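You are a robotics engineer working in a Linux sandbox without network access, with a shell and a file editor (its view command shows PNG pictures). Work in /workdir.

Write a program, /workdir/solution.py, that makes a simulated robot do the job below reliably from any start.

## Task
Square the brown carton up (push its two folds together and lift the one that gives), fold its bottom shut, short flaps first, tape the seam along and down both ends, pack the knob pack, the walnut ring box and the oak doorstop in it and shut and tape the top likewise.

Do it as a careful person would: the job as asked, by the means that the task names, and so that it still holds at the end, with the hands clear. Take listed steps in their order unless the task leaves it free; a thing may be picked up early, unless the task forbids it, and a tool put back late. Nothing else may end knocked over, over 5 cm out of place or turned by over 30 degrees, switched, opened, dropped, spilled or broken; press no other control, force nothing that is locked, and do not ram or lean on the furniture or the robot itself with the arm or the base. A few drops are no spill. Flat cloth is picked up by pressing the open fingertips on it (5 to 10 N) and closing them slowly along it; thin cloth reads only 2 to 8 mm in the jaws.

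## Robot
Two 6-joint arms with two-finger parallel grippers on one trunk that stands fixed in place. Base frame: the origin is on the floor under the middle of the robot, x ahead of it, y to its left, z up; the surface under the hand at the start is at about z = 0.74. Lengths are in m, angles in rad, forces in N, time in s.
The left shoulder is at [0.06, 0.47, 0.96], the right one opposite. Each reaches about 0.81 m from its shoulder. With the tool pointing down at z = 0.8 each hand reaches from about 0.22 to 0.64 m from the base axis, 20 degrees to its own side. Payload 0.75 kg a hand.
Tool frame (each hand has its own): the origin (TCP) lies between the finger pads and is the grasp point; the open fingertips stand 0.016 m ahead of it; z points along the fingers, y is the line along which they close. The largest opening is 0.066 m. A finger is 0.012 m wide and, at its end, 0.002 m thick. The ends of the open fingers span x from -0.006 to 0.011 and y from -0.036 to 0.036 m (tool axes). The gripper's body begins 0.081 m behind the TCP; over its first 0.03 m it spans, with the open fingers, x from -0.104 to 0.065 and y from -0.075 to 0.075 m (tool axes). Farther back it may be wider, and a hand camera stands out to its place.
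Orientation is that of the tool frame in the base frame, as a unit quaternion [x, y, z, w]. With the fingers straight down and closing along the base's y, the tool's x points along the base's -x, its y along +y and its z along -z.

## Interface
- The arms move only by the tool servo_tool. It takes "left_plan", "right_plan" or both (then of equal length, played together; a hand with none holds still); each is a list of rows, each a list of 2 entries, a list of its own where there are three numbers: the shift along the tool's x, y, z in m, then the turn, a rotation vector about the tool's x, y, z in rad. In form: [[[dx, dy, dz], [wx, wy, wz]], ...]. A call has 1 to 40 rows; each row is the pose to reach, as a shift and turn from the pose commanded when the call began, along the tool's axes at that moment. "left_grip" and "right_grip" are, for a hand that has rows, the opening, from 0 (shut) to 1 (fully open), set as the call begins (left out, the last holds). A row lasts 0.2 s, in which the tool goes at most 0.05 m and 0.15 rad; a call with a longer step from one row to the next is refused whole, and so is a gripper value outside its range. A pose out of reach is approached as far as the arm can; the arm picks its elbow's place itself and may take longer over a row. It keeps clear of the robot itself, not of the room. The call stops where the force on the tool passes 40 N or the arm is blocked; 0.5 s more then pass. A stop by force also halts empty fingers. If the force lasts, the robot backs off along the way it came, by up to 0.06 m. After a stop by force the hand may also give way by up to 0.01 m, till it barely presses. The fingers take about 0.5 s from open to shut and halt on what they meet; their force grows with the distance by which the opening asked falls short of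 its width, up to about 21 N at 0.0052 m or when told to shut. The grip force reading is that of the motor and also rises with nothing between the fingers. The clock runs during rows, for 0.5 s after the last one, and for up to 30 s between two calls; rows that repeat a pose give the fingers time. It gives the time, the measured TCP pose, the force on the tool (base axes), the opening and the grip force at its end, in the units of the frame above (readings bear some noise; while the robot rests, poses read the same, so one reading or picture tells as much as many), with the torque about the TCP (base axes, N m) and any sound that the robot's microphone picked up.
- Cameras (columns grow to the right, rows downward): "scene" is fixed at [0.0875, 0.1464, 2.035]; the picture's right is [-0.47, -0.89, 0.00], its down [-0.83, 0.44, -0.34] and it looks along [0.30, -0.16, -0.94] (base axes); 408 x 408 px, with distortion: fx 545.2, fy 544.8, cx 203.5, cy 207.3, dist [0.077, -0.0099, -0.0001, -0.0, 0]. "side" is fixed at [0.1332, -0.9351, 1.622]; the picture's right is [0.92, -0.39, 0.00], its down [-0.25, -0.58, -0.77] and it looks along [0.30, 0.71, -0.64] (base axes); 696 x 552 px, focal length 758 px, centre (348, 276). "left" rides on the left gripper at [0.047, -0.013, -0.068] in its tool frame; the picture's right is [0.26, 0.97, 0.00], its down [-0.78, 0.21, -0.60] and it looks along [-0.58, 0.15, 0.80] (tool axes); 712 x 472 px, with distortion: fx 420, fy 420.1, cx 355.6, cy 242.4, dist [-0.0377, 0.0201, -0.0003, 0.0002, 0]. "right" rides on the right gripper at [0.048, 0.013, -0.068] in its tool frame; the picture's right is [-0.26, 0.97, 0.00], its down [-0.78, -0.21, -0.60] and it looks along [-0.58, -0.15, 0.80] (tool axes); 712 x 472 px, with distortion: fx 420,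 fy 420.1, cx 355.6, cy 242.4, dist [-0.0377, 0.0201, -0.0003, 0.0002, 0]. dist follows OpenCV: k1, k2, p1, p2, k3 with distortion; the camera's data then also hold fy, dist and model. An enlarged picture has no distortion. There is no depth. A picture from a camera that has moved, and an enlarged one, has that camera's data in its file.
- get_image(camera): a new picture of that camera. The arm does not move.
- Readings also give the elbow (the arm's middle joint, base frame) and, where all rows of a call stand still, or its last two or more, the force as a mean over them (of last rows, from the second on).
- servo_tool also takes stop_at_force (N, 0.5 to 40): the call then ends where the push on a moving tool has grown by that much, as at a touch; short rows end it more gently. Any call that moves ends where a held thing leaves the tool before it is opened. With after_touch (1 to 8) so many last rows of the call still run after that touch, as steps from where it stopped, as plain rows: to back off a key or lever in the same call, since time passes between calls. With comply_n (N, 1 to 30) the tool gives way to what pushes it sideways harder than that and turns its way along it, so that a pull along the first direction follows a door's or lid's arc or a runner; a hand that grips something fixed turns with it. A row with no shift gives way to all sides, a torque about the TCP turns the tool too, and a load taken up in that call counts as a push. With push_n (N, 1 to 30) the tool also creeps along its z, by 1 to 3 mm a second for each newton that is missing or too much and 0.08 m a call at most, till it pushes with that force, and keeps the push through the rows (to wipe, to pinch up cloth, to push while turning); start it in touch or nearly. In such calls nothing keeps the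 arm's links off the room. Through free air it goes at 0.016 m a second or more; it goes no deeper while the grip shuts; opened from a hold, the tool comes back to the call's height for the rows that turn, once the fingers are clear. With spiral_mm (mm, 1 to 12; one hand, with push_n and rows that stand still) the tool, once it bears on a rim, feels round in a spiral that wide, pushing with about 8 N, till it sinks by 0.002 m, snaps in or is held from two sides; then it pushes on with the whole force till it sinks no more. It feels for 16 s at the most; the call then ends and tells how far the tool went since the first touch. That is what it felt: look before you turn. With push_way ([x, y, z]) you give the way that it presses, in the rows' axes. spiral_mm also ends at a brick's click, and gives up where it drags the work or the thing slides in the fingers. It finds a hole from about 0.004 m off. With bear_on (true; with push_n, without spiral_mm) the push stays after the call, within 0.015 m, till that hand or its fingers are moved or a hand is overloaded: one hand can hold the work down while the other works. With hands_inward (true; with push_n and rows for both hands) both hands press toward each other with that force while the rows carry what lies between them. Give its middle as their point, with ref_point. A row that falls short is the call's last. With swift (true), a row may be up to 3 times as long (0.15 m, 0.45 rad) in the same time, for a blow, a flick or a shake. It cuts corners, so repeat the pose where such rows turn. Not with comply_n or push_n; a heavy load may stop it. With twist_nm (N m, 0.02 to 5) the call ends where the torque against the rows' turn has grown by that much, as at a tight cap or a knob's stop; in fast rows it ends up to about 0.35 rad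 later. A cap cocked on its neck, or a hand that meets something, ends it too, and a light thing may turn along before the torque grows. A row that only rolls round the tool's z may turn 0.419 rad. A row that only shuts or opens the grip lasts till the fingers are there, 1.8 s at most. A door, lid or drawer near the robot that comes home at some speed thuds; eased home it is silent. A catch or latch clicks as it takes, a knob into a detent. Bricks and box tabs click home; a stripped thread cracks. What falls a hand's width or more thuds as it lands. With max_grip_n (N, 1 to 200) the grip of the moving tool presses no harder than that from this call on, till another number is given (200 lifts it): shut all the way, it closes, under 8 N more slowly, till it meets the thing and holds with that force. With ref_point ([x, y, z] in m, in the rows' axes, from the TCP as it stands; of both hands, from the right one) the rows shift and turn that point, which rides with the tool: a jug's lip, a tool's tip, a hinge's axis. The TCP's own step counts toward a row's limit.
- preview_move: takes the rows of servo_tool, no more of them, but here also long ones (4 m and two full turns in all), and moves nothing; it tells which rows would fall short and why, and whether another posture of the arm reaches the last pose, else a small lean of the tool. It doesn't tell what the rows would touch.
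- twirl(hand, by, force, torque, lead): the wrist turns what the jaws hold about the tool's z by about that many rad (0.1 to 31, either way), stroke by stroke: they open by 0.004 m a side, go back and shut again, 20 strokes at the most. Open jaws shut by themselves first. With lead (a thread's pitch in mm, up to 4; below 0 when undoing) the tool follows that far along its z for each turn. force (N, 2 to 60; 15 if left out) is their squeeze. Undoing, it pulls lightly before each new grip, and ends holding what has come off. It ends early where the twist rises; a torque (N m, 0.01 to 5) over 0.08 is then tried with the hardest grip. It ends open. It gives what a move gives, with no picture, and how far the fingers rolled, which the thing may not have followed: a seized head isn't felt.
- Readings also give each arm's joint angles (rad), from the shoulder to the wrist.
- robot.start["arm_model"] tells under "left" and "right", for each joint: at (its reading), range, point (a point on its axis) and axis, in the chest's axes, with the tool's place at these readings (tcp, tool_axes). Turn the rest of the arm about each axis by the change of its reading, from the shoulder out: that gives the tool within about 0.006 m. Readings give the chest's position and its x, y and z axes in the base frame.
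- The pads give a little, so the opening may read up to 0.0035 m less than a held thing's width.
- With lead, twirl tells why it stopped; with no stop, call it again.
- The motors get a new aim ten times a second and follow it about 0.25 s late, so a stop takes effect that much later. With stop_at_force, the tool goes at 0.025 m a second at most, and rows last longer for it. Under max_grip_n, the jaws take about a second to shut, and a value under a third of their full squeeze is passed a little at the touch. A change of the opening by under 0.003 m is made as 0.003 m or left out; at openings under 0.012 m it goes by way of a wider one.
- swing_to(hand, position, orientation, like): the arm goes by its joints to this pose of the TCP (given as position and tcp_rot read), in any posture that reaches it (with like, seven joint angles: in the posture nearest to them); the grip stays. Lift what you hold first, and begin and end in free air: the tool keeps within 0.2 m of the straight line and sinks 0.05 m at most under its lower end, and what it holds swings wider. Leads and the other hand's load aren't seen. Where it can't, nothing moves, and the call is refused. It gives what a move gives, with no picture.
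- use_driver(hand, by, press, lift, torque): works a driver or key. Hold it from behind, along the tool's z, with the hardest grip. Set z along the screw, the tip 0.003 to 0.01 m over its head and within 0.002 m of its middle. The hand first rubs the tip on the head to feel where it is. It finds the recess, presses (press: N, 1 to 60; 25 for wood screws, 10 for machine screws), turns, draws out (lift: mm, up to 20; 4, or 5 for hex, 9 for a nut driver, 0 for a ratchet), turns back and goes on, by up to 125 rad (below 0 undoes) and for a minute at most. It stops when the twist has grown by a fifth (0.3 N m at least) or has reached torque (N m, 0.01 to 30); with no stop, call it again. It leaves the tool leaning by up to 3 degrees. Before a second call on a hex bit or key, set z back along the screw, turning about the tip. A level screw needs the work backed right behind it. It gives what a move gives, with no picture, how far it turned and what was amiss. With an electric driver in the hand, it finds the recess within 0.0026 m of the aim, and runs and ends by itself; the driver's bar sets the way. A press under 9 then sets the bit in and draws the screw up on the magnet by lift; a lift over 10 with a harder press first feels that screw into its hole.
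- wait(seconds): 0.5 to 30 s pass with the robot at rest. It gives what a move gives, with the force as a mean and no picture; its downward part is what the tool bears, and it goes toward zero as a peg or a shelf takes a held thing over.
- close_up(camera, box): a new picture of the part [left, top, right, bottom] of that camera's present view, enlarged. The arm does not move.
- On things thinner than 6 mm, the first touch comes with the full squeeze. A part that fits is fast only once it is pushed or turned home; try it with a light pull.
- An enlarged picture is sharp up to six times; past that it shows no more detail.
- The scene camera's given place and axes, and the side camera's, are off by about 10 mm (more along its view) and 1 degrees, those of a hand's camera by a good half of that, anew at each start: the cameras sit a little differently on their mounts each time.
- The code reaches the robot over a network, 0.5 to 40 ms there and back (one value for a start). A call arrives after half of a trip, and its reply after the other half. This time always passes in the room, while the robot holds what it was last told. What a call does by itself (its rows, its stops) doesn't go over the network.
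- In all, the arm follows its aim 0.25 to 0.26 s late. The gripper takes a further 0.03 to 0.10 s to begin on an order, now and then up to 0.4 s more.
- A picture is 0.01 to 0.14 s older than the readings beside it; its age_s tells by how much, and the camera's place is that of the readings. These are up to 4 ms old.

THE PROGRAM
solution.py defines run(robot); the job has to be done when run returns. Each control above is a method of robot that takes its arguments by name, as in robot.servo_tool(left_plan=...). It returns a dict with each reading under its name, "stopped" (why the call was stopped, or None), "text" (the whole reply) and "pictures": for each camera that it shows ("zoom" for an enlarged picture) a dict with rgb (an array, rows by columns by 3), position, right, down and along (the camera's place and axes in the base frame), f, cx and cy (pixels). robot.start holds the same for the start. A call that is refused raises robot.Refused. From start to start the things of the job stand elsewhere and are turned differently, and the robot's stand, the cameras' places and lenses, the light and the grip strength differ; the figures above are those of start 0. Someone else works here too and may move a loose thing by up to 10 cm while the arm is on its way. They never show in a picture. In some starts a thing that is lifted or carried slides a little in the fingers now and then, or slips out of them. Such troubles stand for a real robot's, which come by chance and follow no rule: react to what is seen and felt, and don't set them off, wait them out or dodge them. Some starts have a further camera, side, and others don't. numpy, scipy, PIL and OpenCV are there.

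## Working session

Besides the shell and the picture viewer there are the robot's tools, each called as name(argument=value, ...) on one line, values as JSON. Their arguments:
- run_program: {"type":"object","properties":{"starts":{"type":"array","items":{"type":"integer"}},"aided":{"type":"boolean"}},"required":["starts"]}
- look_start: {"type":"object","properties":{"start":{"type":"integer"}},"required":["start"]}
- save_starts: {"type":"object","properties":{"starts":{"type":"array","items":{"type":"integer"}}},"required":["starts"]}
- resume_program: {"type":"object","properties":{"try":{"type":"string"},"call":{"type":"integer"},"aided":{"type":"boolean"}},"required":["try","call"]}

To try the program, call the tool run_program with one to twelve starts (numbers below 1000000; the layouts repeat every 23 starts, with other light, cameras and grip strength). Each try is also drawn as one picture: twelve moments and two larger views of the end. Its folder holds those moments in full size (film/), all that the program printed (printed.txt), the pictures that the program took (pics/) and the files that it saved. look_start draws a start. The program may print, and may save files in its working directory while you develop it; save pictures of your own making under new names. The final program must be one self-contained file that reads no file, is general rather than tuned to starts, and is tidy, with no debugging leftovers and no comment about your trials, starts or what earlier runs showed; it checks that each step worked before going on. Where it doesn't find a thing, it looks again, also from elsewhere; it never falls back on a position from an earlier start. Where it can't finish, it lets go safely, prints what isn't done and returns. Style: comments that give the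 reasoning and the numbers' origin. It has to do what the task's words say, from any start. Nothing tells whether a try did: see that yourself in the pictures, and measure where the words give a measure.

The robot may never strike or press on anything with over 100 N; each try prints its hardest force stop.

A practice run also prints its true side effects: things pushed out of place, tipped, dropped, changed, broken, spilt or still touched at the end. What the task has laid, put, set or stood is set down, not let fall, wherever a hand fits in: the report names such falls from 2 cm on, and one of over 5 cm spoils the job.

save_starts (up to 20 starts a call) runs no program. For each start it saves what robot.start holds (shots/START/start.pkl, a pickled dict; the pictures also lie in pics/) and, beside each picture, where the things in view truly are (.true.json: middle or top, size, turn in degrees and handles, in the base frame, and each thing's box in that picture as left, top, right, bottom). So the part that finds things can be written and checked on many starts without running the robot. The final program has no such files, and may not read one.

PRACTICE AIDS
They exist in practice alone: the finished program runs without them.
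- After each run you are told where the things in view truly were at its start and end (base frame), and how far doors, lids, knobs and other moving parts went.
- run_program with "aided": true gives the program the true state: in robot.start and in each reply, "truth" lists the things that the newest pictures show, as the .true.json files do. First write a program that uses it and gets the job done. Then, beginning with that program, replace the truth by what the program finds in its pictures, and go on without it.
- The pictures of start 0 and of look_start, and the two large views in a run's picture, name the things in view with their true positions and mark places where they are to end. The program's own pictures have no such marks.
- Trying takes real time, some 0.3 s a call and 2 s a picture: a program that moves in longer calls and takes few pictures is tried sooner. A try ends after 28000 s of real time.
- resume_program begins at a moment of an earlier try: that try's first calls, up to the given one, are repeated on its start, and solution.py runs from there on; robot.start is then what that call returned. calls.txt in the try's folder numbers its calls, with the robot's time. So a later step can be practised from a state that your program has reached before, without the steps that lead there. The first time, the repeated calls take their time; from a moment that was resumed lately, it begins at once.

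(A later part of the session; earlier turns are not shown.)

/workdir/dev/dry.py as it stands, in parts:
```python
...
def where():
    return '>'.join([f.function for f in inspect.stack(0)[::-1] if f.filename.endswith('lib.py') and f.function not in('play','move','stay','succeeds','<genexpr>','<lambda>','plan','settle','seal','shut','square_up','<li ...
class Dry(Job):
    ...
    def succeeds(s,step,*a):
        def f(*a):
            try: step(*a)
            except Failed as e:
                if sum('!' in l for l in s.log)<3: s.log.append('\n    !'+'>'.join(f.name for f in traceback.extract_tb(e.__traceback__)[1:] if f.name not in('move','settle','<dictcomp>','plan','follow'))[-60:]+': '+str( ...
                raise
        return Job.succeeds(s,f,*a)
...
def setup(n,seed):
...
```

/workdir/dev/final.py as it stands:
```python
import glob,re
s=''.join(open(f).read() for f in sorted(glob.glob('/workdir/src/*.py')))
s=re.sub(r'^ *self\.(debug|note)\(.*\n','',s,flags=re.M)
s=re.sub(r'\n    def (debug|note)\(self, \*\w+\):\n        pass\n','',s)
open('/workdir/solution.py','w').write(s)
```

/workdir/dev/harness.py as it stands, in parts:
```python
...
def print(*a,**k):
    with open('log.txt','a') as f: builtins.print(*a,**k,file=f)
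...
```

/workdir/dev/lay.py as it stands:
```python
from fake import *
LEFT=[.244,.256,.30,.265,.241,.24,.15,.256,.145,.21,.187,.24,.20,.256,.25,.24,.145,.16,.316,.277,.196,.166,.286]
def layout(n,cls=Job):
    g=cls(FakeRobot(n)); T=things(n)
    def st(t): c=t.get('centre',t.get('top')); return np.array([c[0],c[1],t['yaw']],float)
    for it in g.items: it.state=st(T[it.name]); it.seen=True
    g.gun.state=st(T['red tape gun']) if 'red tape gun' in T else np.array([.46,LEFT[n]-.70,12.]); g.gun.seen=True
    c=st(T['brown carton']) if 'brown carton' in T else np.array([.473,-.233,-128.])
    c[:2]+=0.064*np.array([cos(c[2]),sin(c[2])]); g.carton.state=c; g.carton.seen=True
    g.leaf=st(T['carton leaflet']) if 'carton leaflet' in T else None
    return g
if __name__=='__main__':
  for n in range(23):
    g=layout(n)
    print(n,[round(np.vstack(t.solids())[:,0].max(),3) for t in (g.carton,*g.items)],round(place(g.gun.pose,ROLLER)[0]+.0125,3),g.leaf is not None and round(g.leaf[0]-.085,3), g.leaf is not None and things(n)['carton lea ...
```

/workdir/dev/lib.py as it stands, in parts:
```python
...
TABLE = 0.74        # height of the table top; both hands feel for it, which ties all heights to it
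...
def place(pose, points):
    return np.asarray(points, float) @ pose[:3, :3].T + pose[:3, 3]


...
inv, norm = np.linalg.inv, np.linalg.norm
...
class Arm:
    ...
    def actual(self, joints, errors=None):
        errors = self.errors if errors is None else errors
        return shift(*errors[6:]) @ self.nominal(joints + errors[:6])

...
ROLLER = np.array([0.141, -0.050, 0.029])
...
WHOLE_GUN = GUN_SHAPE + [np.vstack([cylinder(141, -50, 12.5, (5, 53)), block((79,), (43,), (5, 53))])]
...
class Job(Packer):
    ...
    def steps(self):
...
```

```bash
cd /workdir; cat dev/dry.py; cat dev/build.sh; ls dev/*.py | tr '\n' ' '
```

```text
from lay import *
import traceback, inspect
from scipy.spatial import ConvexHull
import os; EDGE=float(os.environ.get("EDGE",.008))
Arm.give=lambda s,j,f:0.0
_read=Arm.read
Arm.read=lambda s,r:r and _read(s,r)
Mover.press=lambda s,p,f,within=0,**o:s.move(p,**o)
def cloud(s):
    s=s if len(s)<20 else s[::3]
    return np.vstack([a+(b-a)*t for a,b in itertools.combinations(s,2) for t in (0,.25,.5,.75,1)])
def depth(solid,pts):
    lo,hi=solid.min(0),solid.max(0); pts=pts[np.all((pts>lo)&(pts<hi),1)]
    if not len(pts): return 0
    e=ConvexHull(solid).equations; return max(0,(-(pts@e[:,:3].T+e[:,3]).max(1)).max())
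def where():
    return '>'.join([f.function for f in inspect.stack(0)[::-1] if f.filename.endswith('lib.py') and f.function not in('play','move','stay','succeeds','<genexpr>','<lambda>','plan','settle','seal','shut','square_up','<listcomp>','<dictcomp>')][-3:])
class Dry(Job):
    def play(s,postures,grip=None,hold=1,**o):
        s.calls+=1; w=where()
        for arm,path in postures.items():
            if grip is not None: arm.width=(grip[arm] if isinstance(grip,dict) else grip)*FULL_OPEN
            for q in path[::-2]:
                P=arm.actual(q); H=hand_at(P,arm.width)[:4]+[place(P,f) for f in fingers(arm.width)+whole_fingers(arm.width,45)]; L=[place(P,l) for l in arm.load]; pts=np.vstack(H+L)
                body=np.vstack(H[:4]+L)
                s.worst('table',w,TABLE+0.002-np.vstack(H[:4]+(L if 'roll' in w or 'bring' in w else []))[:,2].min())
                s.worst('platform',w,np.minimum(0.2-pts[:,0],0.836-pts[:,2]).max())
                s.worst('stand',w,np.minimum(pts[:,0]-s.stand-np.minimum(0.45*(pts[:,2]-TABLE),0.03),1.02-pts[:,2]).max())
                for t in (s.gun,*s.items,s.carton):
                    if not t.seen or pts[:,2].min()>t.top: continue
                    own=t is s.carton or (t is s.gun and 'gun' in w) or (t is s.cur and ('pick' in w or 'set_down' in w))
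                    if t is s.carton and ('pack' in w or 'lay_tape' in w): continue
                    C=np.vstack([cloud(x) for x in t.solids()])
                    s.worst(t.name[:6],w,max(depth(h,C) for h in (H[:4] if own and t is not s.carton else H[:4]+L if own else H+L)))
            arm.joints=path[-1].copy(); arm.reading=arm.command=arm.nominal(path[-1])
        A,B=(hand_at(a.pose,a.width)[:4]+[place(a.pose,l) for l in a.load] for a in s.arms)
        if norm(s.left.pose[:3,3]-s.right.pose[:3,3])<0.35:
            C=np.vstack([cloud(b) for b in B]); s.worst('hands',w,max(depth((a[:,None]+block(*[(-6,6)]*3)).reshape(-1,3),C) for a in A))
    def swing_to(s,arm,posture): arm.aim_at(posture)
    def worst(s,k,w,d):
        if d>0.002: s.hits[k,w]=max(s.hits.get((k,w),0),d)
    def bend_over(s,arm,end):
        before, after = (arm.parked((end[3], np.copysign(0.5, j[4]), end[5])) for j in (arm.posture, end))
        s.swing({arm:before}); arm.joints=arm.posture=after; arm.reading=arm.command=arm.nominal(after)
    def grip(s,arms,width):
        Job.grip(s,arms,width); w=inspect.stack(0)[1].function
        if width==0:
            for a in arms: a.width={'pick':s.cur and s.cur.width-.001,'take_gun':.022}.get(w,.003)
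    def pick(s,item,choose): s.cur=item; s.log.append(item.name[0]); return Job.pick(s,item,choose)
    def set_down(s,arm,item,grip,spot): s.cur=item; return Job.set_down(s,arm,item,grip,spot)
    def match(s,t,v,st,glimpse=False): t.seen=True; return True
    def find(s,t):
        t.seen=True
        if t is s.carton and s.moved is not None and inspect.stack(0)[1].function in('square','find_standing') and s.calls>s.moved+8:
            s.moved=s.calls; t.state[:3]+=s.rng.normal(0,(.003,.003,1.2))+((0,s.rng.uniform(0,.025),0) if len(t.state)==4 else 0)
    def find_flat(s): pass
    def zoom(s,*a): pass
    def hand_view(s,a): pass
    def close_view(s,*a): pass
    def stay(s,arms,max_grip_n=None,**o):
        Job.stay(s,arms,**o)
        if max_grip_n: s.right.width=.022
    def seat(s,arm,grip,shape,field,views,swivels=(0,),twist=0):
        if len(swivels)>1: grip=grip@inv(motion((0,0,0),(0,np.radians(s.rng.uniform(-8,6)),0)))
        arm.load=[place(inv(grip),x) for x in shape]; return grip,1
    def check_tape(s): s.find_standing(); s.end_views()
    def succeeds(s,step,*a):
        def f(*a):
            try: step(*a)
            except Failed as e:
                if sum('!' in l for l in s.log)<3: s.log.append('\n    !'+'>'.join(f.name for f in traceback.extract_tb(e.__traceback__)[1:] if f.name not in('move','settle','<dictcomp>','plan','follow'))[-60:]+': '+str(e)[:60]+' ')
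                raise
        return Job.succeeds(s,f,*a)
lib.print=lambda *a:None
def setup(n,seed):
    g=layout(n,Dry); g.log=[]; g.hits={}; g.calls=0; g.cur=None; g.moved=0; g.rng=r=np.random.default_rng(seed*100+n); P=Plan.points()
    g.robot.Refused=KeyError; g.robot.wait=lambda **k:None
    g.stand=(g.leaf[0]-.085) if g.leaf is not None else 1
    for a in g.arms: a.errors=r.normal(0,1,9)*g.ARM_SPREAD*0.8; a.rebase()
    far=max(.615,np.vstack(g.others(None))[:,0].max()+.025); g.left.far=g.right.far=far
    if seed:
        it=(g.items+[g.carton,g.gun])[r.integers(5)]; s0=it.state.copy()
        for _ in range(100):
            it.state=s0+np.r_[r.uniform(-.07,.07,2),r.uniform(-20,20)]; c=np.vstack(it.solids())
            if not (Plan.covered(it.solids())&Plan.covered(g.others(it),1,.01)).any() and c[:,0].min()>.26 and c[:,0].max()<far-.02 and c[:,1].max()<LEFT[n] and c[:,1].min()>LEFT[n]-.8: g.log.append('(%s %s)'%(it.name[:4],np.round(it.state-s0,2))); break
        else: it.state=s0
    g.table=(P[...,0]>.282)&(P[...,0]<far-.009)&(P[...,1]<LEFT[n]-EDGE)&(P[...,1]>LEFT[n]-.8)&(P[...,1]>g.gun.state[1])
    g.park(); g.hits={}
    return g
def simulate(a):
    n,seed,last=a; t=time.time(); g=setup(n,seed)
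    for name,step in list(g.steps())[2:last]:
        if not any(g.succeeds(step) for _ in range(2)): g.log.append('NOT DONE '+name); break
        g.log.append('|')
    print(n,seed,'%.0fs'%(time.time()-t),''.join(g.log),*['\n    x %s %s %.0f'%(*k,d*1e3) for k,d in g.hits.items() if not(k[0]=='carton' and 'fold_short' in k[1] or k[0]=='stand' and ('lay_tape' in k[1] or 'bring' in k[1]) or k==('platform','stand_up') and d<.013 or k==('table','turn_over') and d<.008)],flush=True)
if __name__=='__main__':
    seeds=eval(sys.argv[1]); last=int(sys.argv[2]); ns=list(map(int,sys.argv[3:])) or range(23)
    from multiprocessing import Pool
    Pool(2).map(simulate,[(n,s,last) for s in seeds for n in ns],1)
#!/bin/bash
# build.sh [exp.py]: solution.py = src + harness + experiment; without arguments the final program
cd /workdir
cat src/*.py > dev/lib.py
if [ $# -gt 0 ]; then cat src/*.py dev/harness.py "$@" > solution.py; else python3 dev/final.py; fi
python3 -m py_compile solution.py
dev/base.py dev/c1.py dev/cam.py dev/drop.py dev/dry.py dev/e1.py dev/e10.py dev/e101.py dev/e102.py dev/e102b.py dev/e11.py dev/e110.py dev/e112.py dev/e12.py dev/e13.py dev/e14.py dev/e15.py dev/e16.py dev/e17.py dev/e18.py dev/e19.py dev/e2.py dev/e20.py dev/e21.py dev/e22.py dev/e23.py dev/e24.py dev/e25.py dev/e26.py dev/e27.py dev/e28.py dev/e29.py dev/e3.py dev/e30.py dev/e31.py dev/e32.py dev/e33.py dev/e34.py dev/e35.py dev/e36.py dev/e37.py dev/e38.py dev/e39.py dev/e4.py dev/e40.py dev/e41.py dev/e42.py dev/e43.py dev/e44.py dev/e45.py dev/e46.py dev/e5.py dev/e6.py dev/e7.py dev/e8.py dev/e9.py dev/e_tmp.py dev/ed.py dev/ed1.py dev/ed2.py dev/ed3.py dev/ed4.py dev/ed5.py dev/ed6.py dev/ed_a.py dev/ed_b.py dev/ed_c.py dev/ed_d.py dev/ed_e.py dev/ed_f.py dev/ed_g.py dev/ed_h.py dev/ed_i.py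 dev/ed_j.py dev/ed_k.py dev/ed_l.py dev/ends.py dev/fake.py dev/fall.py dev/final.py dev/fite.py dev/fitk.py dev/fitt.py dev/full.py dev/fulldrop.py dev/g1.py dev/g2.py dev/g3.py dev/harness.py dev/hub.py dev/hub2.py dev/hub3.py dev/hub4.py dev/hub5.py dev/hue.py dev/kin.py dev/lay.py dev/ld.py dev/lib.py dev/mm.py dev/mont.py dev/ne.py dev/near.py dev/p1.py dev/p2.py dev/p3.py dev/p4.py dev/p5.py dev/plan.py dev/rect.py dev/res.py dev/rk.py dev/sees.py dev/sim.py dev/slide.py dev/solution_109.py dev/solution_113.py dev/solution_keep.py dev/sq.py dev/st.py dev/stand.py dev/t1.py dev/t10.py dev/t11.py dev/t12.py dev/t13.py dev/t14.py dev/t15.py dev/t2.py dev/t3.py dev/t4.py dev/t5.py dev/t6.py dev/t7.py dev/t8.py dev/t9.py dev/tab.py dev/tru.py dev/txt.py dev/x1.py dev/x2.py dev/x3.py dev/x4.py dev/y1.py dev/y2.py dev/y3.py dev/y4.py dev/y5.py 
```

```bash
cd /workdir; cat src/a_core.py
```

```text
"""Squares up a flat carton, shuts and tapes its bottom, packs three things, shuts and tapes its top.

Lengths are in metres. Poses are 4 x 4 matrices; a hand's pose is that of the point between its
fingertips, with the tool's axes. Joint angles are in radians, all other angles in degrees.
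"""
import itertools
import re
from collections import namedtuple
from contextlib import suppress
from functools import partial

import cv2
import numpy as np
from scipy.optimize import least_squares
from scipy.spatial.transform import Rotation

TABLE = 0.74        # height of the table top; both hands feel for it, which ties all heights to it
TIP = 0.016         # the fingertips stand this far ahead of the TCP
FULL_OPEN = 0.066


class Failed(Exception):
    """A step did not have the effect that it should have."""


# ---------------------------------------------------------------------------------------- geometry

def shift(x=0.0, y=0.0, z=0.0):
    pose = np.eye(4)
    pose[:3, 3] = x, y, z
    return pose


def motion(offset, rotvec):
    pose = shift(*offset)
    pose[:3, :3] = cv2.Rodrigues(np.asarray(rotvec, float))[0]
    return pose


def turn_x(angle):
    return motion((0, 0, 0), (np.radians(angle), 0, 0))


def turn_y(angle):
    return motion((0, 0, 0), (0, np.radians(angle), 0))


def turn_z(angle):
    return motion((0, 0, 0), (0, 0, np.radians(angle)))


def on_table(x, y, yaw=0.0):
    return shift(x, y, TABLE) @ turn_z(yaw)


def yaw_of(pose):
    return np.degrees(np.arctan2(pose[1, 0], pose[0, 0]))


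def rotvec_of(pose):
    return Rotation.from_matrix(pose[:3, :3]).as_rotvec()


def place(pose, points):
    return np.asarray(points, float) @ pose[:3, :3].T + pose[:3, 3]


def blend(a, b, share):
    """The pose that lies the given share of the way from a to b."""
    pose = a @ motion((0, 0, 0), share * rotvec_of(inv(a) @ b))
    pose[:3, 3] = a[:3, 3] + share * (b[:3, 3] - a[:3, 3])
    return pose


def distance(a, b):
    """How far apart two poses are, as a length and as an angle in radians."""
    return norm(a[:3, 3] - b[:3, 3]), norm(rotvec_of(inv(a) @ b))


def wrap(angle, period=360.0):
    return (angle + period / 2) % period - period / 2


def sin(angle):
    return np.sin(np.radians(angle))


def cos(angle):
    return np.cos(np.radians(angle))


def block(xs, ys, zs):
    """The corners of a block; its bounds are given in millimetres."""
    return np.array(list(itertools.product(xs, ys, zs)), float) / 1000


inv, norm = np.linalg.inv, np.linalg.norm
DOWN = turn_y(180)  # fingers down and closing along y; the bulky side of the hand points to +x
LEVEL = np.eye(3)[:2]


# -------------------------------------------------------------------------------------------- arms

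# The hand as convex solids, measured in pictures of it: finger rail, camera, bulky side, wrist.
HAND_BODY = [block((-21, 21), (-80, 80), (-122, -95)), block((22, 65), (-26, 26), (-113, -88)),
             block((-125, -22), (-22, 22), (-160, -113)), block((-35, 35), (-35, 35), (-230, -120))]


def fingers(width):
    """The last 45 mm of both fingers, which taper to their tips, as measured in pictures."""
    one = np.vstack([block((-1.4, 8.5), (0.2, 1.3), (0,)), block((-18.3, 17.2), (5.1, 21.5), (-45,))])
    return [(one + (0, width / 2, 0)) * (1, side, 1) for side in (1, -1)]


def whole_fingers(width, start=0.0):
    """Both fingers, generously, from a distance behind their tips up to the rail."""
    one = np.vstack([block((-3 - 0.4 * start, 10 + 0.3 * start), (-1, 3 + 0.5 * start), (1 - start,)),
                     block((-30, 30), (-1, 38), (-70, -95))])
    return [(one + (0, width / 2, 0)) * (1, side, 1) for side in (1, -1)]


def hand_at(pose, width):
    return [place(pose, part) for part in HAND_BODY + whole_fingers(width)]


HAND_POINTS = np.vstack(hand_at(np.eye(4), FULL_OPEN) + fingers(FULL_OPEN))


class Arm:
    """One arm's kinematics, with the errors of its readings: an offset for each joint and a shift."""

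    # Link lengths, and the upper arm's built-in bend, as robot.start["arm_model"] has them.
    UPPER, FORE, HAND, BEND = 0.3059, 0.3000, 0.1997 + TIP, 0.1974
    REACH = 0.592   # of the wrist; a stretched arm cannot make up for its sag
    STIFFNESS = np.array([72, 225, 220, 95, 140, 30])   # N m per rad, from the joints' lag under known loads

    def __init__(self, name, start):
        self.name = name
        self.side = 1 if name == "left" else -1
        model = start["arm_model"][name]
        self.shoulder = np.add(model["point"][1], start["chest position"])
        self.limits = np.delete(model["range"], 2, axis=0) + (0.02, -0.02)  # joint 3 is a dummy
        self.errors = np.zeros(9)
        self.load = []      # what the hand holds, as solids in its own frame
        self.put_back = None    # the step that returns this to where it was taken from
        self.busy = False   # it holds the work, and must not be parked for a better view
        self.far = 0.615    # the leaflets' stands begin here at the nearest
        self.read(start)
        self.rebase()

    def read(self, reply):
        self.joints = np.delete(reply[self.name + "_joint angles"], 2)
        turned = Rotation.from_quat(reply[self.name + "_tcp_rot"]).as_rotvec()
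        self.reading = motion(reply[self.name + "_position"], turned) @ shift(z=TIP)
        self.width = reply[self.name + "_grip_width"]
        self.strain = norm(reply[self.name + "_wrist_force"])
        self.pressure = reply[self.name + "_wrist_force"][2] - 2    # on the way down, 2 N of it are the joints' friction

    def rebase(self):
        """Takes the measured pose for the commanded one, as the robot does after a stop."""
        self.command = self.reading
        self.aim_at(self.joints)

    def aim_at(self, posture):
        self.goal, self.posture = self.actual(posture), posture
        self.lead = np.zeros(3)     # how far the command has to lie beyond the goal for the hand to get there
        self.slant = np.zeros(3)    # the same for its attitude, as a rotation vector; this matters only with a long tool
        self.force = np.zeros(3)    # what the hand is to push with at the goal
        self.point = np.zeros(3)    # where it pushes, in its own frame: with the fingertips or with a tool
        self.deeper = np.zeros(3)   # how much farther than reckoned it has to be sent for that

    def led(self, pose):
        """What has to be commanded for a pose."""
        turned = motion((0, 0, 0), self.slant) @ pose
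        return shift(*self.lead + self.deeper + place(pose - turned, self.point)) @ turned

    def leaning(self, lean, roll):
        """The hand's attitude, leaning out to its own side. At a roll of 90 its bulky side is outward, at -90 inward."""
        return turn_x(-self.side * lean) @ turn_z(self.side * roll) @ DOWN

    def nominal(self, joints):
        waist, upper, elbow, roll, pitch, spin = np.degrees(joints)
        base = shift(*self.shoulder) @ turn_z(-self.side * waist)
        wrist = (base @ turn_y(upper + np.degrees(self.BEND)) @ shift(z=self.UPPER)
                 @ turn_y(elbow - 90 - np.degrees(self.BEND)) @ shift(x=self.FORE))
        return (wrist @ turn_x(-self.side * roll) @ turn_y(pitch) @ turn_x(-self.side * spin)
                @ turn_y(90) @ shift(z=self.HAND))

    def actual(self, joints, errors=None):
        errors = self.errors if errors is None else errors
        return shift(*errors[6:]) @ self.nominal(joints + errors[:6])

    @property
    def pose(self):
        return self.actual(self.joints) @ inv(self.nominal(self.joints)) @ self.reading

    def jacobian(self, joints):
        moved = [place(self.nominal(joints + step), self.point) for step in 1e-5 * np.eye(6)]
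        return (moved - place(self.nominal(joints), self.point)) / 1e-5

    def give(self, joints, force):
        """How far the soft joints must be commanded past a posture for the hand to push with a force."""
        return self.jacobian(joints) @ force / self.STIFFNESS if force.any() else 0.0

    def hardness(self):
        """The force for each metre by which fingertips that cannot slide are sent deeper; it is 1 to 5 N a millimetre."""
        jacobian = self.jacobian(self.joints)
        return inv(jacobian.T / self.STIFFNESS @ jacobian)[2, 2]

    def solids(self):
        """The whole arm as convex solids, a little too large, for telling what it hides."""
        pose, bulk = self.pose, block(*[(-48, 48)] * 3)
        waist, upper = np.degrees(self.joints[:2])
        elbow = place(shift(*self.shoulder) @ turn_z(-self.side * waist) @ turn_y(upper + np.degrees(self.BEND)),
                      (0, 0, self.UPPER))
        links = itertools.pairwise([self.shoulder, elbow, place(pose, (0, 0, -self.HAND))])
        return [np.vstack([bulk + a, bulk + b]) for a, b in links] + hand_at(pose, self.width)

    def wrist(self, pose):
        return pose[:3, 3] - self.HAND * pose[:3, 2] - self.errors[6:] - self.shoulder

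    def solutions(self, pose):
        """Both postures (as they would be read) for a pose; one beyond reach gives the stretched arm."""
        wrist = self.wrist(pose)
        span = min(norm(wrist), self.UPPER + self.FORE - 0.004)
        azimuth, rise = np.arctan2(wrist[1], wrist[0]), np.arcsin(wrist[2] / norm(wrist))
        at_shoulder = np.arccos((self.UPPER ** 2 + span ** 2 - self.FORE ** 2) / (2 * self.UPPER * span))
        at_wrist = np.arcsin(np.sin(at_shoulder) * self.UPPER / self.FORE)
        upper, droop = np.pi / 2 - rise - at_shoulder - self.BEND, at_wrist - rise
        rest = inv(turn_z(np.degrees(azimuth)) @ turn_y(np.degrees(droop))) @ pose @ turn_y(-90)
        found = []
        for flip in (1, -1):
            roll = np.arctan2(flip * rest[1, 0], -flip * rest[2, 0])
            spin = np.arctan2(flip * rest[0, 1], flip * rest[0, 2])
            joints = np.array([-self.side * azimuth, upper, droop + np.pi / 2 - upper, -self.side * roll,
                               flip * np.arccos(np.clip(rest[0, 0], -1, 1)), -self.side * spin])
            found.append(wrap(joints - self.errors[:6], 2 * np.pi))
        return found

    def follow(self, poses, posture, slack):
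        """The postures that lead through neighbouring poses from the given one on."""
        path = []
        for pose in poses:
            turns = [wrap(joints - posture, 2 * np.pi) for joints in self.solutions(pose)]
            posture = np.clip(posture + min(turns, key=norm), *self.limits.T)
            short, askew = distance(self.actual(posture), pose)
            if short > slack or askew > 10 * slack:
                raise Failed(f"the {self.name} arm does not reach {np.round(pose[:3, 3], 3)}")
            path.append(posture)
        return path

    def posture_for(self, poses):
        """The posture from which the arm gets through all poses farthest from its joints' ends, or None."""
        if max(norm(self.wrist(pose)) for pose in poses) > self.REACH:
            return None
        dense = [poses[0]] + interpolate({self: poses[0]}, {self: poses}, 0.03, 0.2)[self]
        best, best_room = None, -np.inf
        for first in self.solutions(poses[0]):
            try:
                path = np.array(self.follow(dense, first, slack=0.002))
            except Failed:
                continue
            room = min((path - self.limits[:, 0])[:, 3:].min(), (self.limits[:, 1] - path)[:, 3:].min())
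            if room > best_room:
                best, best_room = path[0], room
        return best

    def parked(self, wrist):
        """The arm drawn in high and to its own side, out of the scene camera's view of the work."""
        return np.r_[-0.7, -0.65, 2.2, wrist]

    def route(self, end, obstacles):
        """Postures up to `end`, so close to each other that the robot follows the same joint path."""
        def through(*stops):
            return [joints for a, b in itertools.pairwise(stops)
                    for joints in np.linspace(a, b, int(np.abs(b - a).max() / 0.12) + 2)[1:]]

        def raised(joints, height):
            pose = self.actual(joints)
            pose[2, 3] = height + max(self.actual(ends)[2, 3] for ends in (start, end))
            return np.clip(min(self.solutions(pose), key=lambda other: norm(other - joints)), *self.limits.T)

        def drawn_in(joints, share):
            return joints + share * (self.parked(joints[3:]) - joints)

        # The arm goes no farther out of its way than it must, and rather keeps a load over the table.
        start = self.posture
        floor = min(TABLE + 0.08, *(self.outline(joints)[:, 2].min() - 0.005 for joints in (start, end)))
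        detours = ([(drawn_in, 0)] + [(raised, height) for height in (0.01, 0.04, 0.1, 0.2) if self.load]
                   + [(drawn_in, share) for share in (0.3, 0.6, 1)])
        for detour, amount in detours:
            path = through(start, detour(start, amount), detour(end, amount), end)
            if self.stays_clear(path, floor, obstacles):
                break
        return path

    def outline(self, joints):
        return place(self.actual(joints), np.vstack([HAND_POINTS, *self.load]))

    def stays_clear(self, postures, floor, obstacles=(), margin=0.03):
        """Whether hand and load stay above a floor, the robot's stand and upright cylinders, and short of the leaflets.

        The stand reaches to x = 0.2 and z = 0.833. Leaflets that face the robot lean back; those that face away
        overhang to 35 mm behind their foot.
        """
        x, y, z = np.vstack([self.outline(joints) for joints in postures]).T
        return (np.all(z > np.where(x < 0.2 + margin, 0.833 + 0.6 * margin, floor))
                and np.all((x < self.far + np.minimum(0.005 + 0.45 * (z - TABLE), 0.03)) | (z > 1.03))
                and all(np.all((z > top) | (np.hypot(x - cx, y - cy) > radius)) for cx, cy, radius, top in obstacles))


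def interpolate(starts, paths, step, turn):
    """Fills in poses, the same number for each arm, so that none is more than a step from the last."""
    dense = {arm: [starts[arm]] for arm in paths}
    for i in range(max(map(len, paths.values()))):
        legs = {arm: (dense[arm][-1], path[min(i, len(path) - 1)]) for arm, path in paths.items()}
        count = max(np.max(np.divide(distance(*leg), (step, turn))) for leg in legs.values())
        count = max(1, int(np.ceil(count - 1e-6)))
        for arm, leg in legs.items():
            dense[arm] += [blend(*leg, (j + 1) / count) for j in range(count)]
    return {arm: poses[1:] for arm, poses in dense.items()}


def together(steps):
    """Turns a list of poses for several hands into a path for each hand."""
    return {arm: [poses[arm] for poses in steps] for arm in steps[0]}


class Mover:
    """Moves the hands to true poses, in spite of the readings' errors and the soft joints."""

    def __init__(self, robot):
        self.robot = robot
        self.left, self.right = self.arms = Arm("left", robot.start), Arm("right", robot.start)

    def play(self, postures, grip=None, hold=1, **options):
        """Sends the arms through postures, as rows of tool poses."""
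        paths = {arm: [arm.nominal(joints) @ shift(z=-TIP) for joints in path] for arm, path in postures.items()}
        rows = interpolate({arm: arm.command @ shift(z=-TIP) for arm in paths}, paths, 0.048, 0.145)
        rows = {arm: poses + poses[-1:] * hold for arm, poses in rows.items()}
        if grip is not None:
            options.update({arm.name + "_grip": grip[arm] if isinstance(grip, dict) else grip for arm in rows})
        for first in range(0, max(map(len, rows.values())), 40):
            for arm, poses in rows.items():
                steps = [shift(z=TIP) @ inv(arm.command) @ pose for pose in poses[first:first + 40]]
                options[arm.name + "_plan"] = [[s[:3, 3].tolist(), rotvec_of(s).tolist()] for s in steps]
            reply = self.robot.servo_tool(**options)
            short = next((reply[key] for key in reply if "out of reach" in key), None)
            played = int(re.search(r"\d+", short)[0]) if short else 40     # a row that falls short is the call's last
            for arm in self.arms:
                arm.read(reply)
                if reply["stopped"]:
                    arm.rebase()
                elif arm in rows:
                    arm.command = rows[arm][first:first + played][-1] @ shift(z=TIP)
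                    if short:
                        arm.aim_at(arm.joints)
            if reply["stopped"] or short:
                raise Failed(reply["stopped"] or short)

    def move(self, paths, step=0.03, turn=0.12, push=None, **options):
        """Moves straight through true poses; on the way each hand's push changes to the given one, or to none."""
        paths = {arm: path if isinstance(path, list) else [path] for arm, path in paths.items()}
        dense = interpolate({arm: arm.goal for arm in paths}, paths, step, turn)
        postures, forces, push = {}, {}, push or {}
        for arm, poses in dense.items():
            arm.deeper *= arm in push
            slack = 0.012 + distance(arm.goal, arm.led(arm.goal))[0]
            postures[arm] = arm.follow([arm.led(pose) for pose in poses], arm.posture, slack)
            forces[arm] = np.linspace(arm.force, push.get(arm, np.zeros(3)), len(poses) + 1)[1:]
        self.play({arm: [joints + arm.give(joints, force) for joints, force in zip(path, forces[arm])]
                   for arm, path in postures.items()}, **options)
        for arm, poses in dense.items():
            arm.goal, arm.posture, arm.force = poses[-1], postures[arm][-1], forces[arm][-1]

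    def learn(self, arms, axes=np.eye(3), point=(0, 0, 0), within=0.0):
        """Leads from now on by what the hands' point trails along the axes. Returns the arms that trailed."""
        lags = {arm: axes.T @ axes @ (place(arm.goal, point) - place(arm.pose, point)) for arm in arms}
        trailing = [arm for arm in arms if norm(lags[arm]) > within]
        for arm in trailing:
            arm.lead = np.clip(arm.lead + 0.9 * lags[arm], -0.03, (0.03, 0.03, 0.04))
        return trailing

    def settle(self, paths, within=0.002, axes=np.eye(3), point=(0, 0, 0), **options):
        """Moves, then corrects along the given axes until the hands' point is where it should be."""
        self.move(paths, **options)
        self.catch_up(paths, within, axes, point)

    def catch_up(self, arms, within, axes=np.eye(3), point=(0, 0, 0)):
        for _ in range(4):
            # Friction alone reads up to 15 N; a hand that reads 25 N is held up by something.
            trailing = self.learn([arm for arm in arms if arm.strain < 25], axes, point, within)
            if not trailing:
                break
            self.stay(trailing)

    def press(self, paths, force, within=2.5, **options):
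        """Moves while pressing down, then corrects the hands' heights until each of them reads that force."""
        self.move(paths, push={arm: (0, 0, -force) for arm in paths}, **options)
        for _ in range(4):
            amiss = [arm for arm in paths if abs(arm.pressure - force) > within]
            if not amiss:
                break
            for arm in amiss:
                arm.deeper[2] -= np.clip(0.8 * (force - arm.pressure) / arm.hardness(), -0.005, 0.005)
            self.stay(amiss)

    def slide(self, hands):
        """Drags what lies under the shut fingertips along their ways, and lifts them off it."""
        self.settle({arm: shift(z=0.012) @ poses[0] for arm, poses in hands.items()}, within=0.003)
        self.press({arm: poses[0] for arm, poses in hands.items()}, 6, step=0.006)
        for i in range(1, max(map(len, hands.values())), 3):
            self.press({arm: poses[i:i + 3] for arm, poses in hands.items()}, 6, within=7, step=0.015)
            self.learn(hands, LEVEL, within=0.004)
        self.stay(hands)
        for arm in hands:
            arm.lead[:2] = 0    # or the hands would drag it on as they ease off
        self.stay(hands, hold=0)
        self.rise(hands, 0.07, step=0.015)

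    def lower(self, arm, pose, **options):
        """Lowers the fingers beside a thing. If one has landed on it, going on would roll it over."""
        self.settle({arm: pose}, **options)
        if arm.pose[2, 3] - pose[2, 3] > 0.005 and arm.pressure > 10:
            raise Failed("a finger has landed on something")

    def stay(self, arms, **options):
        self.move({arm: arm.goal for arm in arms}, push={arm: arm.force for arm in arms}, **options)

    def grip(self, arms, width):
        for arm in arms:
            arm.load = []
        self.stay(arms, grip=min(width / FULL_OPEN, 1.0), hold=3)

    def rise(self, arms, height, **options):
        self.move({arm: shift(z=height) @ arm.goal for arm in arms}, **options)

    def obstacles(self):
        return []

    def swing(self, postures, **options):
        """Goes joint by joint to postures, by way of the parking place where the direct way is unsafe."""
        for arm, end in postures.items():
            if arm.posture[4] * end[4] < 0:
                self.bend_over(arm, end)
        self.play({arm: arm.route(end, self.obstacles()) for arm, end in postures.items()}, **options)
        for arm, end in postures.items():
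            arm.aim_at(end)
            if np.abs(arm.joints - end).max() > 0.5:
                arm.aim_at(arm.joints)
                raise Failed(f"the {arm.name} arm ended in another posture")

    def bend_over(self, arm, end):
        """Bends the wrist to its other side. Rows of poses cannot lead through a straight wrist."""
        before, after = (arm.parked((end[3], np.copysign(0.5, joints[4]), end[5])) for joints in (arm.posture, end))
        self.swing({arm: before}, hold=0)
        self.swing_to(arm, after)

    def swing_to(self, arm, posture):
        """Leaves the way to the robot. Unlike rows, this commands a pose outright, so that it is known exactly afterward."""
        tcp = arm.nominal(posture) @ shift(z=-TIP)
        arm.read(self.robot.swing_to(hand=arm.name, position=tcp[:3, 3].tolist(), like=np.insert(posture, 2, 0).tolist(),
                                     orientation=Rotation.from_matrix(tcp[:3, :3]).as_quat().tolist()))
        arm.command = arm.nominal(posture)
        arm.aim_at(posture)

    @staticmethod
    def postures_for(plans):
        postures = {arm: arm.posture_for(plan) for arm, plan in plans.items()}
        if any(posture is None for posture in postures.values()):
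            raise Failed("the work is out of reach")
        return postures

    def approach(self, plans, **options):
        """Swings to the first pose of each plan, in a posture that serves for the whole plan."""
        self.swing(self.postures_for(plans), **options)

    @staticmethod
    def in_reach(plan, options):
        """The first of the options for which the arms get through plan(option)."""
        for option in options:
            if all(arm.posture_for(poses) is not None for arm, poses in plan(option).items()):
                return option
        raise Failed("the work is out of reach")

    def park(self, *arms):
        away = {arm: arm.parked(arm.posture[3:]) for arm in arms or self.arms if not arm.busy}
        away = {arm: posture for arm, posture in away.items() if np.abs(posture - arm.posture).max() > 0.05}
        if away:
            self.swing(away)
```

```bash
cd /workdir; grep -n "WHOLE_GUN\b\|^GUN\|^ROLLER\|TAPE_YAW =\|^WORK\|RIM_BOTTOM_UP\b.*=\|^TAPING" src/[b-i]*.py; cat > dev/gp.py <<'E'
from dry import *
import dry
rec=[]
class Tr(Dry):
    def play(s,postures,grip=None,hold=1,**o):
        arm=s.right
        if arm.load and getattr(s,'gun_away',False):
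            w=where()
            path=postures.get(arm,[arm.posture])
            pts=[]
            for q in path:
                G=arm.actual(q)@inv(s.held)
                low=np.vstack([place(G,x) for x in WHOLE_GUN])[:,2].min()
                pts.append(np.r_[place(G,(0.03,0,0.025)),place(G,ROLLER),low,G[:3,0]])
            rec.append((w,arm in postures,max(len(p) for p in postures.values()),np.array(pts)))
        Dry.play(s,postures,grip,hold,**o)
dry.Dry=Tr
n=int(sys.argv[1]); g=setup(n,0)
for name,step in list(g.steps())[2:int(sys.argv[2])]:
    g.succeeds(step)
np.set_printoptions(precision=3,suppress=True,linewidth=200)
for w,mv,k,p in rec:
    if 'roll' in w and k<3: continue
    print(w[-38:].ljust(38),'R' if mv else 'l',k,'cm',p[-1,:3],'roller',p[-1,3:6],'low %.3f..%.3f'%(p[:,6].min()-TABLE,p[:,6].max()-TABLE),'minx %.3f'%p[:,0].min(),'nose',np.round(p[-1,7:],2))
E
cd dev; OMP_NUM_THREADS=1 python3 gp.py 15 5
```

```text
src/d_things.py:90:GUN_SHAPE = [cylinder(38, 9, 54, (3, 53)),
src/d_things.py:92:GUN_MARKS = [cylinder(39, 9, 37, (52, 55)),
src/d_things.py:97:ROLLER = np.array([0.141, -0.050, 0.029])
src/d_things.py:99:WHOLE_GUN = GUN_SHAPE + [np.vstack([cylinder(141, -50, 12.5, (5, 53)), block((79,), (43,), (5, 53))])]
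src/d_things.py:100:STANDING_GUN = [place(shift(z=0.049) @ turn_y(-21) @ turn_x(-90) @ shift(z=-0.029), solid) for solid in WHOLE_GUN]
src/f_items.py:5:WORK = np.array([0.37, -0.03])      # where both hands reach all of the standing carton
src/h_flip.py:6:RIM_BOTTOM_UP, RIM_UPRIGHT = FLAP + WALL, WALL + 0.004
src/i_flaps.py:5:TAPE_YAW = -36      # with the seam at this slant, the right arm gets the tape gun round both ends
take_gun                               R 9 cm [ 0.514 -0.421  0.833] roller [ 0.618 -0.44   0.771] low -0.107..0.005 minx 0.482 nose [ 0.77  0.25 -0.59]
take_gun                               R 1 cm [ 0.514 -0.421  0.833] roller [ 0.618 -0.44   0.771] low 0.005..0.005 minx 0.514 nose [ 0.77  0.25 -0.59]
take_gun                               R 14 cm [ 0.485 -0.411  0.947] roller [ 0.559 -0.44   0.855] low 0.005..0.092 minx 0.485 nose [ 0.5   0.16 -0.85]
bring_gun>swing_gun>swing              R 7 cm [ 0.427 -0.282  0.936] roller [ 0.475 -0.22   0.843] low 0.079..0.130 minx 0.427 nose [ 0.13  0.79 -0.59]
bring_gun>swing_gun>swing              R 7 cm [ 0.378 -0.294  0.936] roller [ 0.377 -0.216  0.843] low 0.077..0.079 minx 0.378 nose [-0.38  0.71 -0.59]
bring_gun>swing_gun>swing              R 7 cm [ 0.346 -0.334  0.936] roller [ 0.298 -0.272  0.843] low 0.076..0.079 minx 0.346 nose [-0.74  0.32 -0.59]
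bring_gun>swing_gun>swing              R 6 cm [ 0.346 -0.384  0.936] roller [ 0.27  -0.365  0.843] low 0.077..0.079 minx 0.342 nose [-0.78 -0.2  -0.59]
bring_gun>swing_gun>swing              R 6 cm [ 0.376 -0.425  0.936] roller [ 0.304 -0.456  0.843] low 0.078..0.079 minx 0.346 nose [-0.5  -0.63 -0.59]
bring_gun>swing_gun>swing              R 16 cm [ 0.526 -0.152  1.083] roller [ 0.483 -0.126  0.972] low 0.120..0.280 minx 0.376 nose [ 0.  0. -1.]
bring_gun                              R 8 cm [ 0.574 -0.187  0.965] roller [ 0.475 -0.12   0.942] low 0.159..0.208 minx 0.532 nose [-0.66  0.48 -0.57]
lay_tape>roll                          R 8 cm [ 0.572 -0.185  0.919] roller [ 0.471 -0.117  0.907] low 0.113..0.152 minx 0.572 nose [-0.7   0.51 -0.5 ]
lay_tape>roll                          R 8 cm [ 0.559 -0.176  0.877] roller [ 0.459 -0.109  0.865] low 0.071..0.108 minx 0.559 nose [-0.7   0.51 -0.5 ]
lay_tape>roll                          R 4 cm [ 0.552 -0.171  0.877] roller [ 0.452 -0.103  0.865] low 0.071..0.071 minx 0.552 nose [-0.7   0.51 -0.5 ]
lay_tape>roll                          R 4 cm [ 0.56  -0.177  0.877] roller [ 0.46  -0.109  0.865] low 0.071..0.071 minx 0.554 nose [-0.7   0.51 -0.5 ]
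lay_tape>roll                          R 4 cm [ 0.56  -0.177  0.899] roller [ 0.459 -0.109  0.891] low 0.077..0.093 minx 0.560 nose [-0.71  0.52 -0.47]
lay_tape>roll                          R 4 cm [ 0.552 -0.171  0.899] roller [ 0.452 -0.103  0.891] low 0.093..0.093 minx 0.552 nose [-0.71  0.52 -0.47]
lay_tape>roll                          R 4 cm [ 0.561 -0.177  0.899] roller [ 0.46  -0.109  0.891] low 0.093..0.093 minx 0.554 nose [-0.71  0.52 -0.47]
lay_tape>roll                          R 36 cm [ 0.489 -0.125  1.035] roller [ 0.438 -0.093  0.929] low 0.099..0.177 minx 0.489 nose [-0.07  0.05 -1.  ]
lay_tape>roll                          R 4 cm [ 0.485 -0.123  1.032] roller [ 0.435 -0.091  0.926] low 0.174..0.176 minx 0.485 nose [-0.07  0.05 -1.  ]
lay_tape>roll                          R 4 cm [ 0.485 -0.123  1.024] roller [ 0.435 -0.091  0.918] low 0.166..0.172 minx 0.485 nose [-0.07  0.05 -1.  ]
lay_tape>roll                          R 8 cm [ 0.447 -0.095  1.029] roller [ 0.404 -0.069  0.918] low 0.165..0.166 minx 0.447 nose [-0.  0. -1.]
lay_tape>hold_down                     l 3 cm [ 0.447 -0.095  1.029] roller [ 0.404 -0.069  0.918] low 0.166..0.166 minx 0.447 nose [-0.  0. -1.]
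lay_tape>hold_down                     l 7 cm [ 0.447 -0.095  1.029] roller [ 0.404 -0.069  0.918] low 0.166..0.166 minx 0.447 nose [-0.  0. -1.]
lay_tape>hold_down                     l 4 cm [ 0.447 -0.095  1.029] roller [ 0.404 -0.069  0.918] low 0.166..0.166 minx 0.447 nose [-0.  0. -1.]
lay_tape>roll                          R 12 cm [ 0.381 -0.047  1.033] roller [ 0.346 -0.026  0.918] low 0.165..0.166 minx 0.381 nose [ 0.07 -0.05 -1.  ]
lay_tape>roll                          R 16 cm [0.307 0.007 1.038] roller [0.289 0.015 0.918] low 0.165..0.166 minx 0.307 nose [ 0.21 -0.15 -0.97]
lay_tape>roll                          R 36 cm [0.185 0.095 0.978] roller [0.263 0.034 0.908] low 0.156..0.174 minx 0.185 nose [ 0.79 -0.58 -0.19]
lay_tape>hold_down                     l 3 cm [0.185 0.095 0.978] roller [0.263 0.034 0.908] low 0.156..0.156 minx 0.185 nose [ 0.79 -0.58 -0.19]
lay_tape>hold_down                     l 7 cm [0.185 0.095 0.978] roller [0.263 0.034 0.908] low 0.156..0.156 minx 0.185 nose [ 0.79 -0.58 -0.19]
lay_tape>hold_down                     l 4 cm [0.185 0.095 0.978] roller [0.263 0.034 0.908] low 0.156..0.156 minx 0.185 nose [ 0.79 -0.58 -0.19]
lay_tape>roll                          R 4 cm [0.186 0.095 0.961] roller [0.267 0.031 0.896] low 0.144..0.153 minx 0.185 nose [ 0.8  -0.58 -0.14]
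lay_tape>roll                          R 4 cm [0.191 0.091 0.96 ] roller [0.272 0.027 0.895] low 0.143..0.143 minx 0.187 nose [ 0.8  -0.58 -0.14]
lay_tape>roll                          R 4 cm [0.197 0.087 0.935] roller [0.272 0.027 0.86 ] low 0.108..0.134 minx 0.193 nose [ 0.78 -0.57 -0.24]
lay_tape>roll                          R 38 cm [0.23  0.063 1.094] roller [0.229 0.059 0.972] low 0.108..0.220 minx 0.188 nose [ 0.34 -0.25 -0.91]
lay_tape                               l 5 cm [0.23  0.063 1.094] roller [0.229 0.059 0.972] low 0.220..0.220 minx 0.230 nose [ 0.34 -0.25 -0.91]
lay_tape>park>swing                    l 14 cm [0.23  0.063 1.094] roller [0.229 0.059 0.972] low 0.220..0.220 minx 0.230 nose [ 0.34 -0.25 -0.91]
lay_tape>roll                          R 26 cm [ 0.356 -0.029  1.123] roller [ 0.313 -0.003  1.012] low 0.221..0.260 minx 0.234 nose [ 0. -0. -1.]
put_gun_back>swing_gun>swing           R 19 cm [ 0.355 -0.404  0.936] roller [ 0.277 -0.407  0.843] low 0.079..0.312 minx 0.355 nose [-0.7  -0.41 -0.59]
put_gun_back>swing_gun>swing           R 6 cm [ 0.342 -0.355  0.936] roller [ 0.278 -0.31   0.843] low 0.077..0.079 minx 0.342 nose [-0.8   0.11 -0.59]
put_gun_back>swing_gun>swing           R 7 cm [ 0.361 -0.308  0.936] roller [ 0.339 -0.233  0.843] low 0.076..0.079 minx 0.342 nose [-0.57  0.57 -0.59]
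put_gun_back>swing_gun>swing           R 7 cm [ 0.405 -0.283  0.936] roller [ 0.434 -0.21   0.843] low 0.076..0.079 minx 0.361 nose [-0.1   0.8  -0.59]
put_gun_back>swing_gun>swing           R 6 cm [ 0.455 -0.29   0.936] roller [ 0.523 -0.25   0.843] low 0.078..0.079 minx 0.405 nose [ 0.41  0.69 -0.59]
put_gun_back>swing_gun>swing           R 9 cm [ 0.471 -0.416  0.942] roller [ 0.535 -0.448  0.843] low 0.082..0.130 minx 0.455 nose [ 0.4   0.13 -0.91]
tidy_gun>put_gun_back                  R 16 cm [ 0.528 -0.417  0.869] roller [ 0.618 -0.44   0.79 ] low 0.025..0.110 minx 0.478 nose [ 0.64  0.21 -0.74]
tidy_gun>put_gun_back                  R 17 cm [ 0.467 -0.437  0.71 ] roller [ 0.556 -0.46   0.631] low -0.135..0.013 minx 0.467 nose [ 0.64  0.21 -0.74]
```

```bash
cd /workdir; cat > dev/sw.py <<'E'
import sys,glob
for d in sorted(g for r in sys.argv[1:] for g in glob.glob('/workdir/runs/%s_start*'%r)):
    L=[l.split() for l in open(d+'/calls.txt')]; t=[float(l[1]) for l in L]; k=''.join(l[3][0] if l[3]!='swing_to' else 'W' for l in L); dt=[0]+[b-a for a,b in zip(t,t[1:])]
    import re
    # bring: swings before the first look (gc), then gcc gcc gc ... gcc ... gc
    for m in re.finditer(r'(s{8})gcs+gccs+gccs+gcs+gcc(s+)(gc|w)',k):
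        a=' '.join('%.1f'%x for x in dt[m.start(1)+1:m.end(1)-1]); b=dt[m.start(2):m.end(2)]
        print(d[-3:],'out',a,' back',' '.join('%.1f'%x for x in b[-8:]),m[3])
E
python3 dev/sw.py 113 114
```

```text
112 out 3.1 2.0 1.9 2.6 2.5 4.4  back 5.0 5.7 5.4 2.6 1.9 2.0 2.5 2.4 gc
112 out 3.2 2.0 2.0 2.6 2.5 4.2  back 4.8 5.8 4.7 2.6 1.9 2.0 2.5 2.4 gc
113 out 3.1 1.9 2.0 2.5 2.6 4.5  back 4.8 5.9 6.4 2.5 2.0 1.9 2.5 2.4 gc
113 out 3.2 2.0 1.9 2.5 2.6 4.5  back 4.9 5.9 5.4 2.5 2.0 1.9 2.6 2.3 gc
114 out 2.7 2.0 1.9 2.5 2.5 4.4  back 4.7 5.6 5.5 2.5 2.6 1.9 2.5 2.1 gc
114 out 2.8 1.9 1.9 2.6 2.5 3.9  back 4.7 6.2 4.9 2.5 2.6 1.9 1.9 2.1 gc
115 out 2.7 2.0 1.9 2.7 2.5 4.5  back 4.8 5.9 6.0 2.5 1.9 2.0 2.5 2.2 gc
115 out 2.7 2.0 1.9 2.5 2.6 4.5  back 5.0 5.9 5.0 2.5 2.0 1.9 2.6 2.2 gc
116 out 2.7 5.7 3.6 2.5 2.5 4.3  back 5.2 5.9 5.9 2.5 1.9 2.9 2.5 2.1 gc
116 out 2.8 5.7 3.5 2.5 2.5 4.1  back 4.9 6.1 5.1 2.5 1.9 4.7 2.1 2.2 gc
117 out 2.7 2.0 1.9 2.5 2.6 4.5  back 4.9 5.6 5.7 2.6 1.9 2.1 2.6 2.1 gc
117 out 2.8 1.9 1.9 2.5 2.6 4.1  back 0.9 0.9 1.5 1.0 1.5 1.0 0.9 0.9 w
117 out 2.8 1.9 1.9 2.6 2.5 4.6  back 4.7 6.1 5.2 2.5 2.0 1.9 2.5 2.2 gc
118 out 2.8 2.2 1.9 2.5 2.6 4.3  back 4.7 6.2 6.1 2.5 2.1 1.9 2.5 2.1 gc
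118 out 2.8 2.0 1.9 2.5 2.5 3.9  back 4.7 6.1 5.0 2.5 2.1 1.9 2.5 2.3 gc
119 out 2.8 1.9 1.9 2.7 2.6 4.3  back 4.7 6.2 6.1 2.5 2.0 2.0 2.5 2.1 gc
119 out 2.7 1.9 2.0 2.5 2.5 4.5  back 4.8 6.3 5.3 2.5 2.0 1.9 2.5 2.3 gc
120 out 2.8 1.9 2.0 2.5 2.5 4.4  back 4.7 6.4 5.8 2.5 1.9 2.0 2.5 2.0 gc
120 out 3.2 1.9 2.0 2.5 2.5 4.6  back 4.7 6.2 4.7 2.6 1.9 2.0 2.5 2.1 gc
121 out 3.1 2.0 1.9 2.5 2.6 4.4  back 4.9 6.2 5.9 2.5 2.0 1.9 2.5 2.4 gc
121 out 3.1 2.0 2.0 2.5 2.5 4.2  back 4.7 6.2 4.7 2.5 2.0 1.9 2.5 2.4 gc
122 out 3.2 1.9 1.9 2.5 2.5 4.3  back 4.9 6.0 5.9 2.5 1.9 3.1 2.5 2.3 gc
122 out 3.1 1.9 1.9 2.6 2.4 4.2  back 4.7 6.1 4.9 2.5 1.9 2.0 2.5 2.3 gc
123 out 3.1 5.8 3.5 2.5 2.5 4.6  back 5.1 6.0 6.5 2.6 1.9 3.3 2.6 2.3 gc
123 out 3.2 1.9 1.9 2.6 2.5 4.1  back 4.9 6.0 5.3 2.5 2.0 1.9 2.5 2.4 gc
124 out 3.2 2.0 1.9 2.5 2.5 4.6  back 4.7 6.0 5.7 2.5 2.1 1.9 2.6 2.3 gc
124 out 3.2 1.9 1.9 2.5 2.5 4.6  back 5.0 5.9 4.9 2.6 1.9 1.9 2.5 2.3 gc
125 out 3.1 2.1 5.4 2.5 2.5 4.5  back 5.1 6.4 6.6 2.5 2.1 2.9 2.5 2.2 gc
125 out 3.1 2.1 2.0 2.5 2.5 4.1  back 4.8 5.9 5.1 2.6 2.1 1.9 2.5 2.4 gc
126 out 2.8 1.9 2.0 2.6 2.5 4.3  back 4.7 6.0 5.6 2.5 2.5 2.0 2.5 2.1 gc
126 out 2.8 1.9 2.0 2.5 2.5 3.9  back 4.7 5.9 5.2 2.5 2.0 1.9 1.9 2.2 gc
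127 out 3.2 1.9 1.9 2.5 2.5 4.4  back 4.9 5.8 5.9 2.5 2.0 1.9 2.5 2.3 gc
127 out 3.1 2.0 1.9 2.5 2.5 4.1  back 4.8 5.9 4.9 2.6 1.9 1.9 2.6 2.3 gc
128 out 3.1 2.1 1.9 2.5 2.5 4.3  back 5.1 6.2 6.1 2.3 2.3 2.4 2.3 2.1 gc
128 out 2.8 1.9 1.9 2.5 2.6 4.1  back 4.9 6.3 5.8 2.5 2.5 2.5 2.5 2.3 gc
129 out 2.7 6.0 3.7 2.6 2.5 4.3  back 5.1 5.6 5.9 2.6 1.9 3.3 2.6 2.1 gc
129 out 2.7 2.0 1.9 2.6 2.5 4.1  back 4.7 6.0 5.5 2.6 1.9 1.9 2.6 2.1 gc
130 out 2.7 6.0 3.7 2.5 2.6 4.3  back 8.6 1.8 4.9 6.0 5.7 1.9 6.6 3.8 w
131 out 3.1 2.2 1.9 2.5 2.6 4.3  back 4.9 6.0 5.4 2.5 2.1 1.9 2.6 2.3 gc
131 out 3.2 2.1 2.0 2.5 2.5 4.7  back 4.7 6.0 4.5 2.6 2.1 1.9 2.5 2.4 gc
132 out 2.8 2.3 2.4 2.5 2.5 4.3  back 4.9 6.4 6.1 2.6 2.3 2.3 2.5 2.1 gc
132 out 3.2 2.3 2.3 2.5 2.6 4.1  back 4.7 6.3 4.9 2.5 2.3 2.4 2.5 2.1 gc
133 out 2.9 1.6 2.1 2.9 2.4 3.1  back 4.8 5.9 4.0 2.7 2.4 1.7 1.5 2.6 gc
133 out 2.9 1.8 2.1 3.0 2.3 3.5  back 4.7 6.1 3.8 2.7 2.6 1.9 1.7 3.0 gc
134 out 2.7 1.9 2.0 2.5 2.6 4.6  back 4.8 5.9 5.8 2.6 1.9 2.0 2.5 2.1 gc
134 out 3.1 2.0 1.9 2.6 2.5 4.5  back 4.8 5.9 4.8 2.6 1.9 1.9 2.6 2.1 gc
135 out 3.1 2.2 1.9 2.5 2.5 4.6  back 4.7 5.9 6.6 2.5 2.1 3.2 2.5 2.3 gc
135 out 3.2 2.1 1.9 2.5 2.5 4.2  back 4.8 6.3 5.3 2.6 1.9 2.1 2.5 2.3 gc
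```

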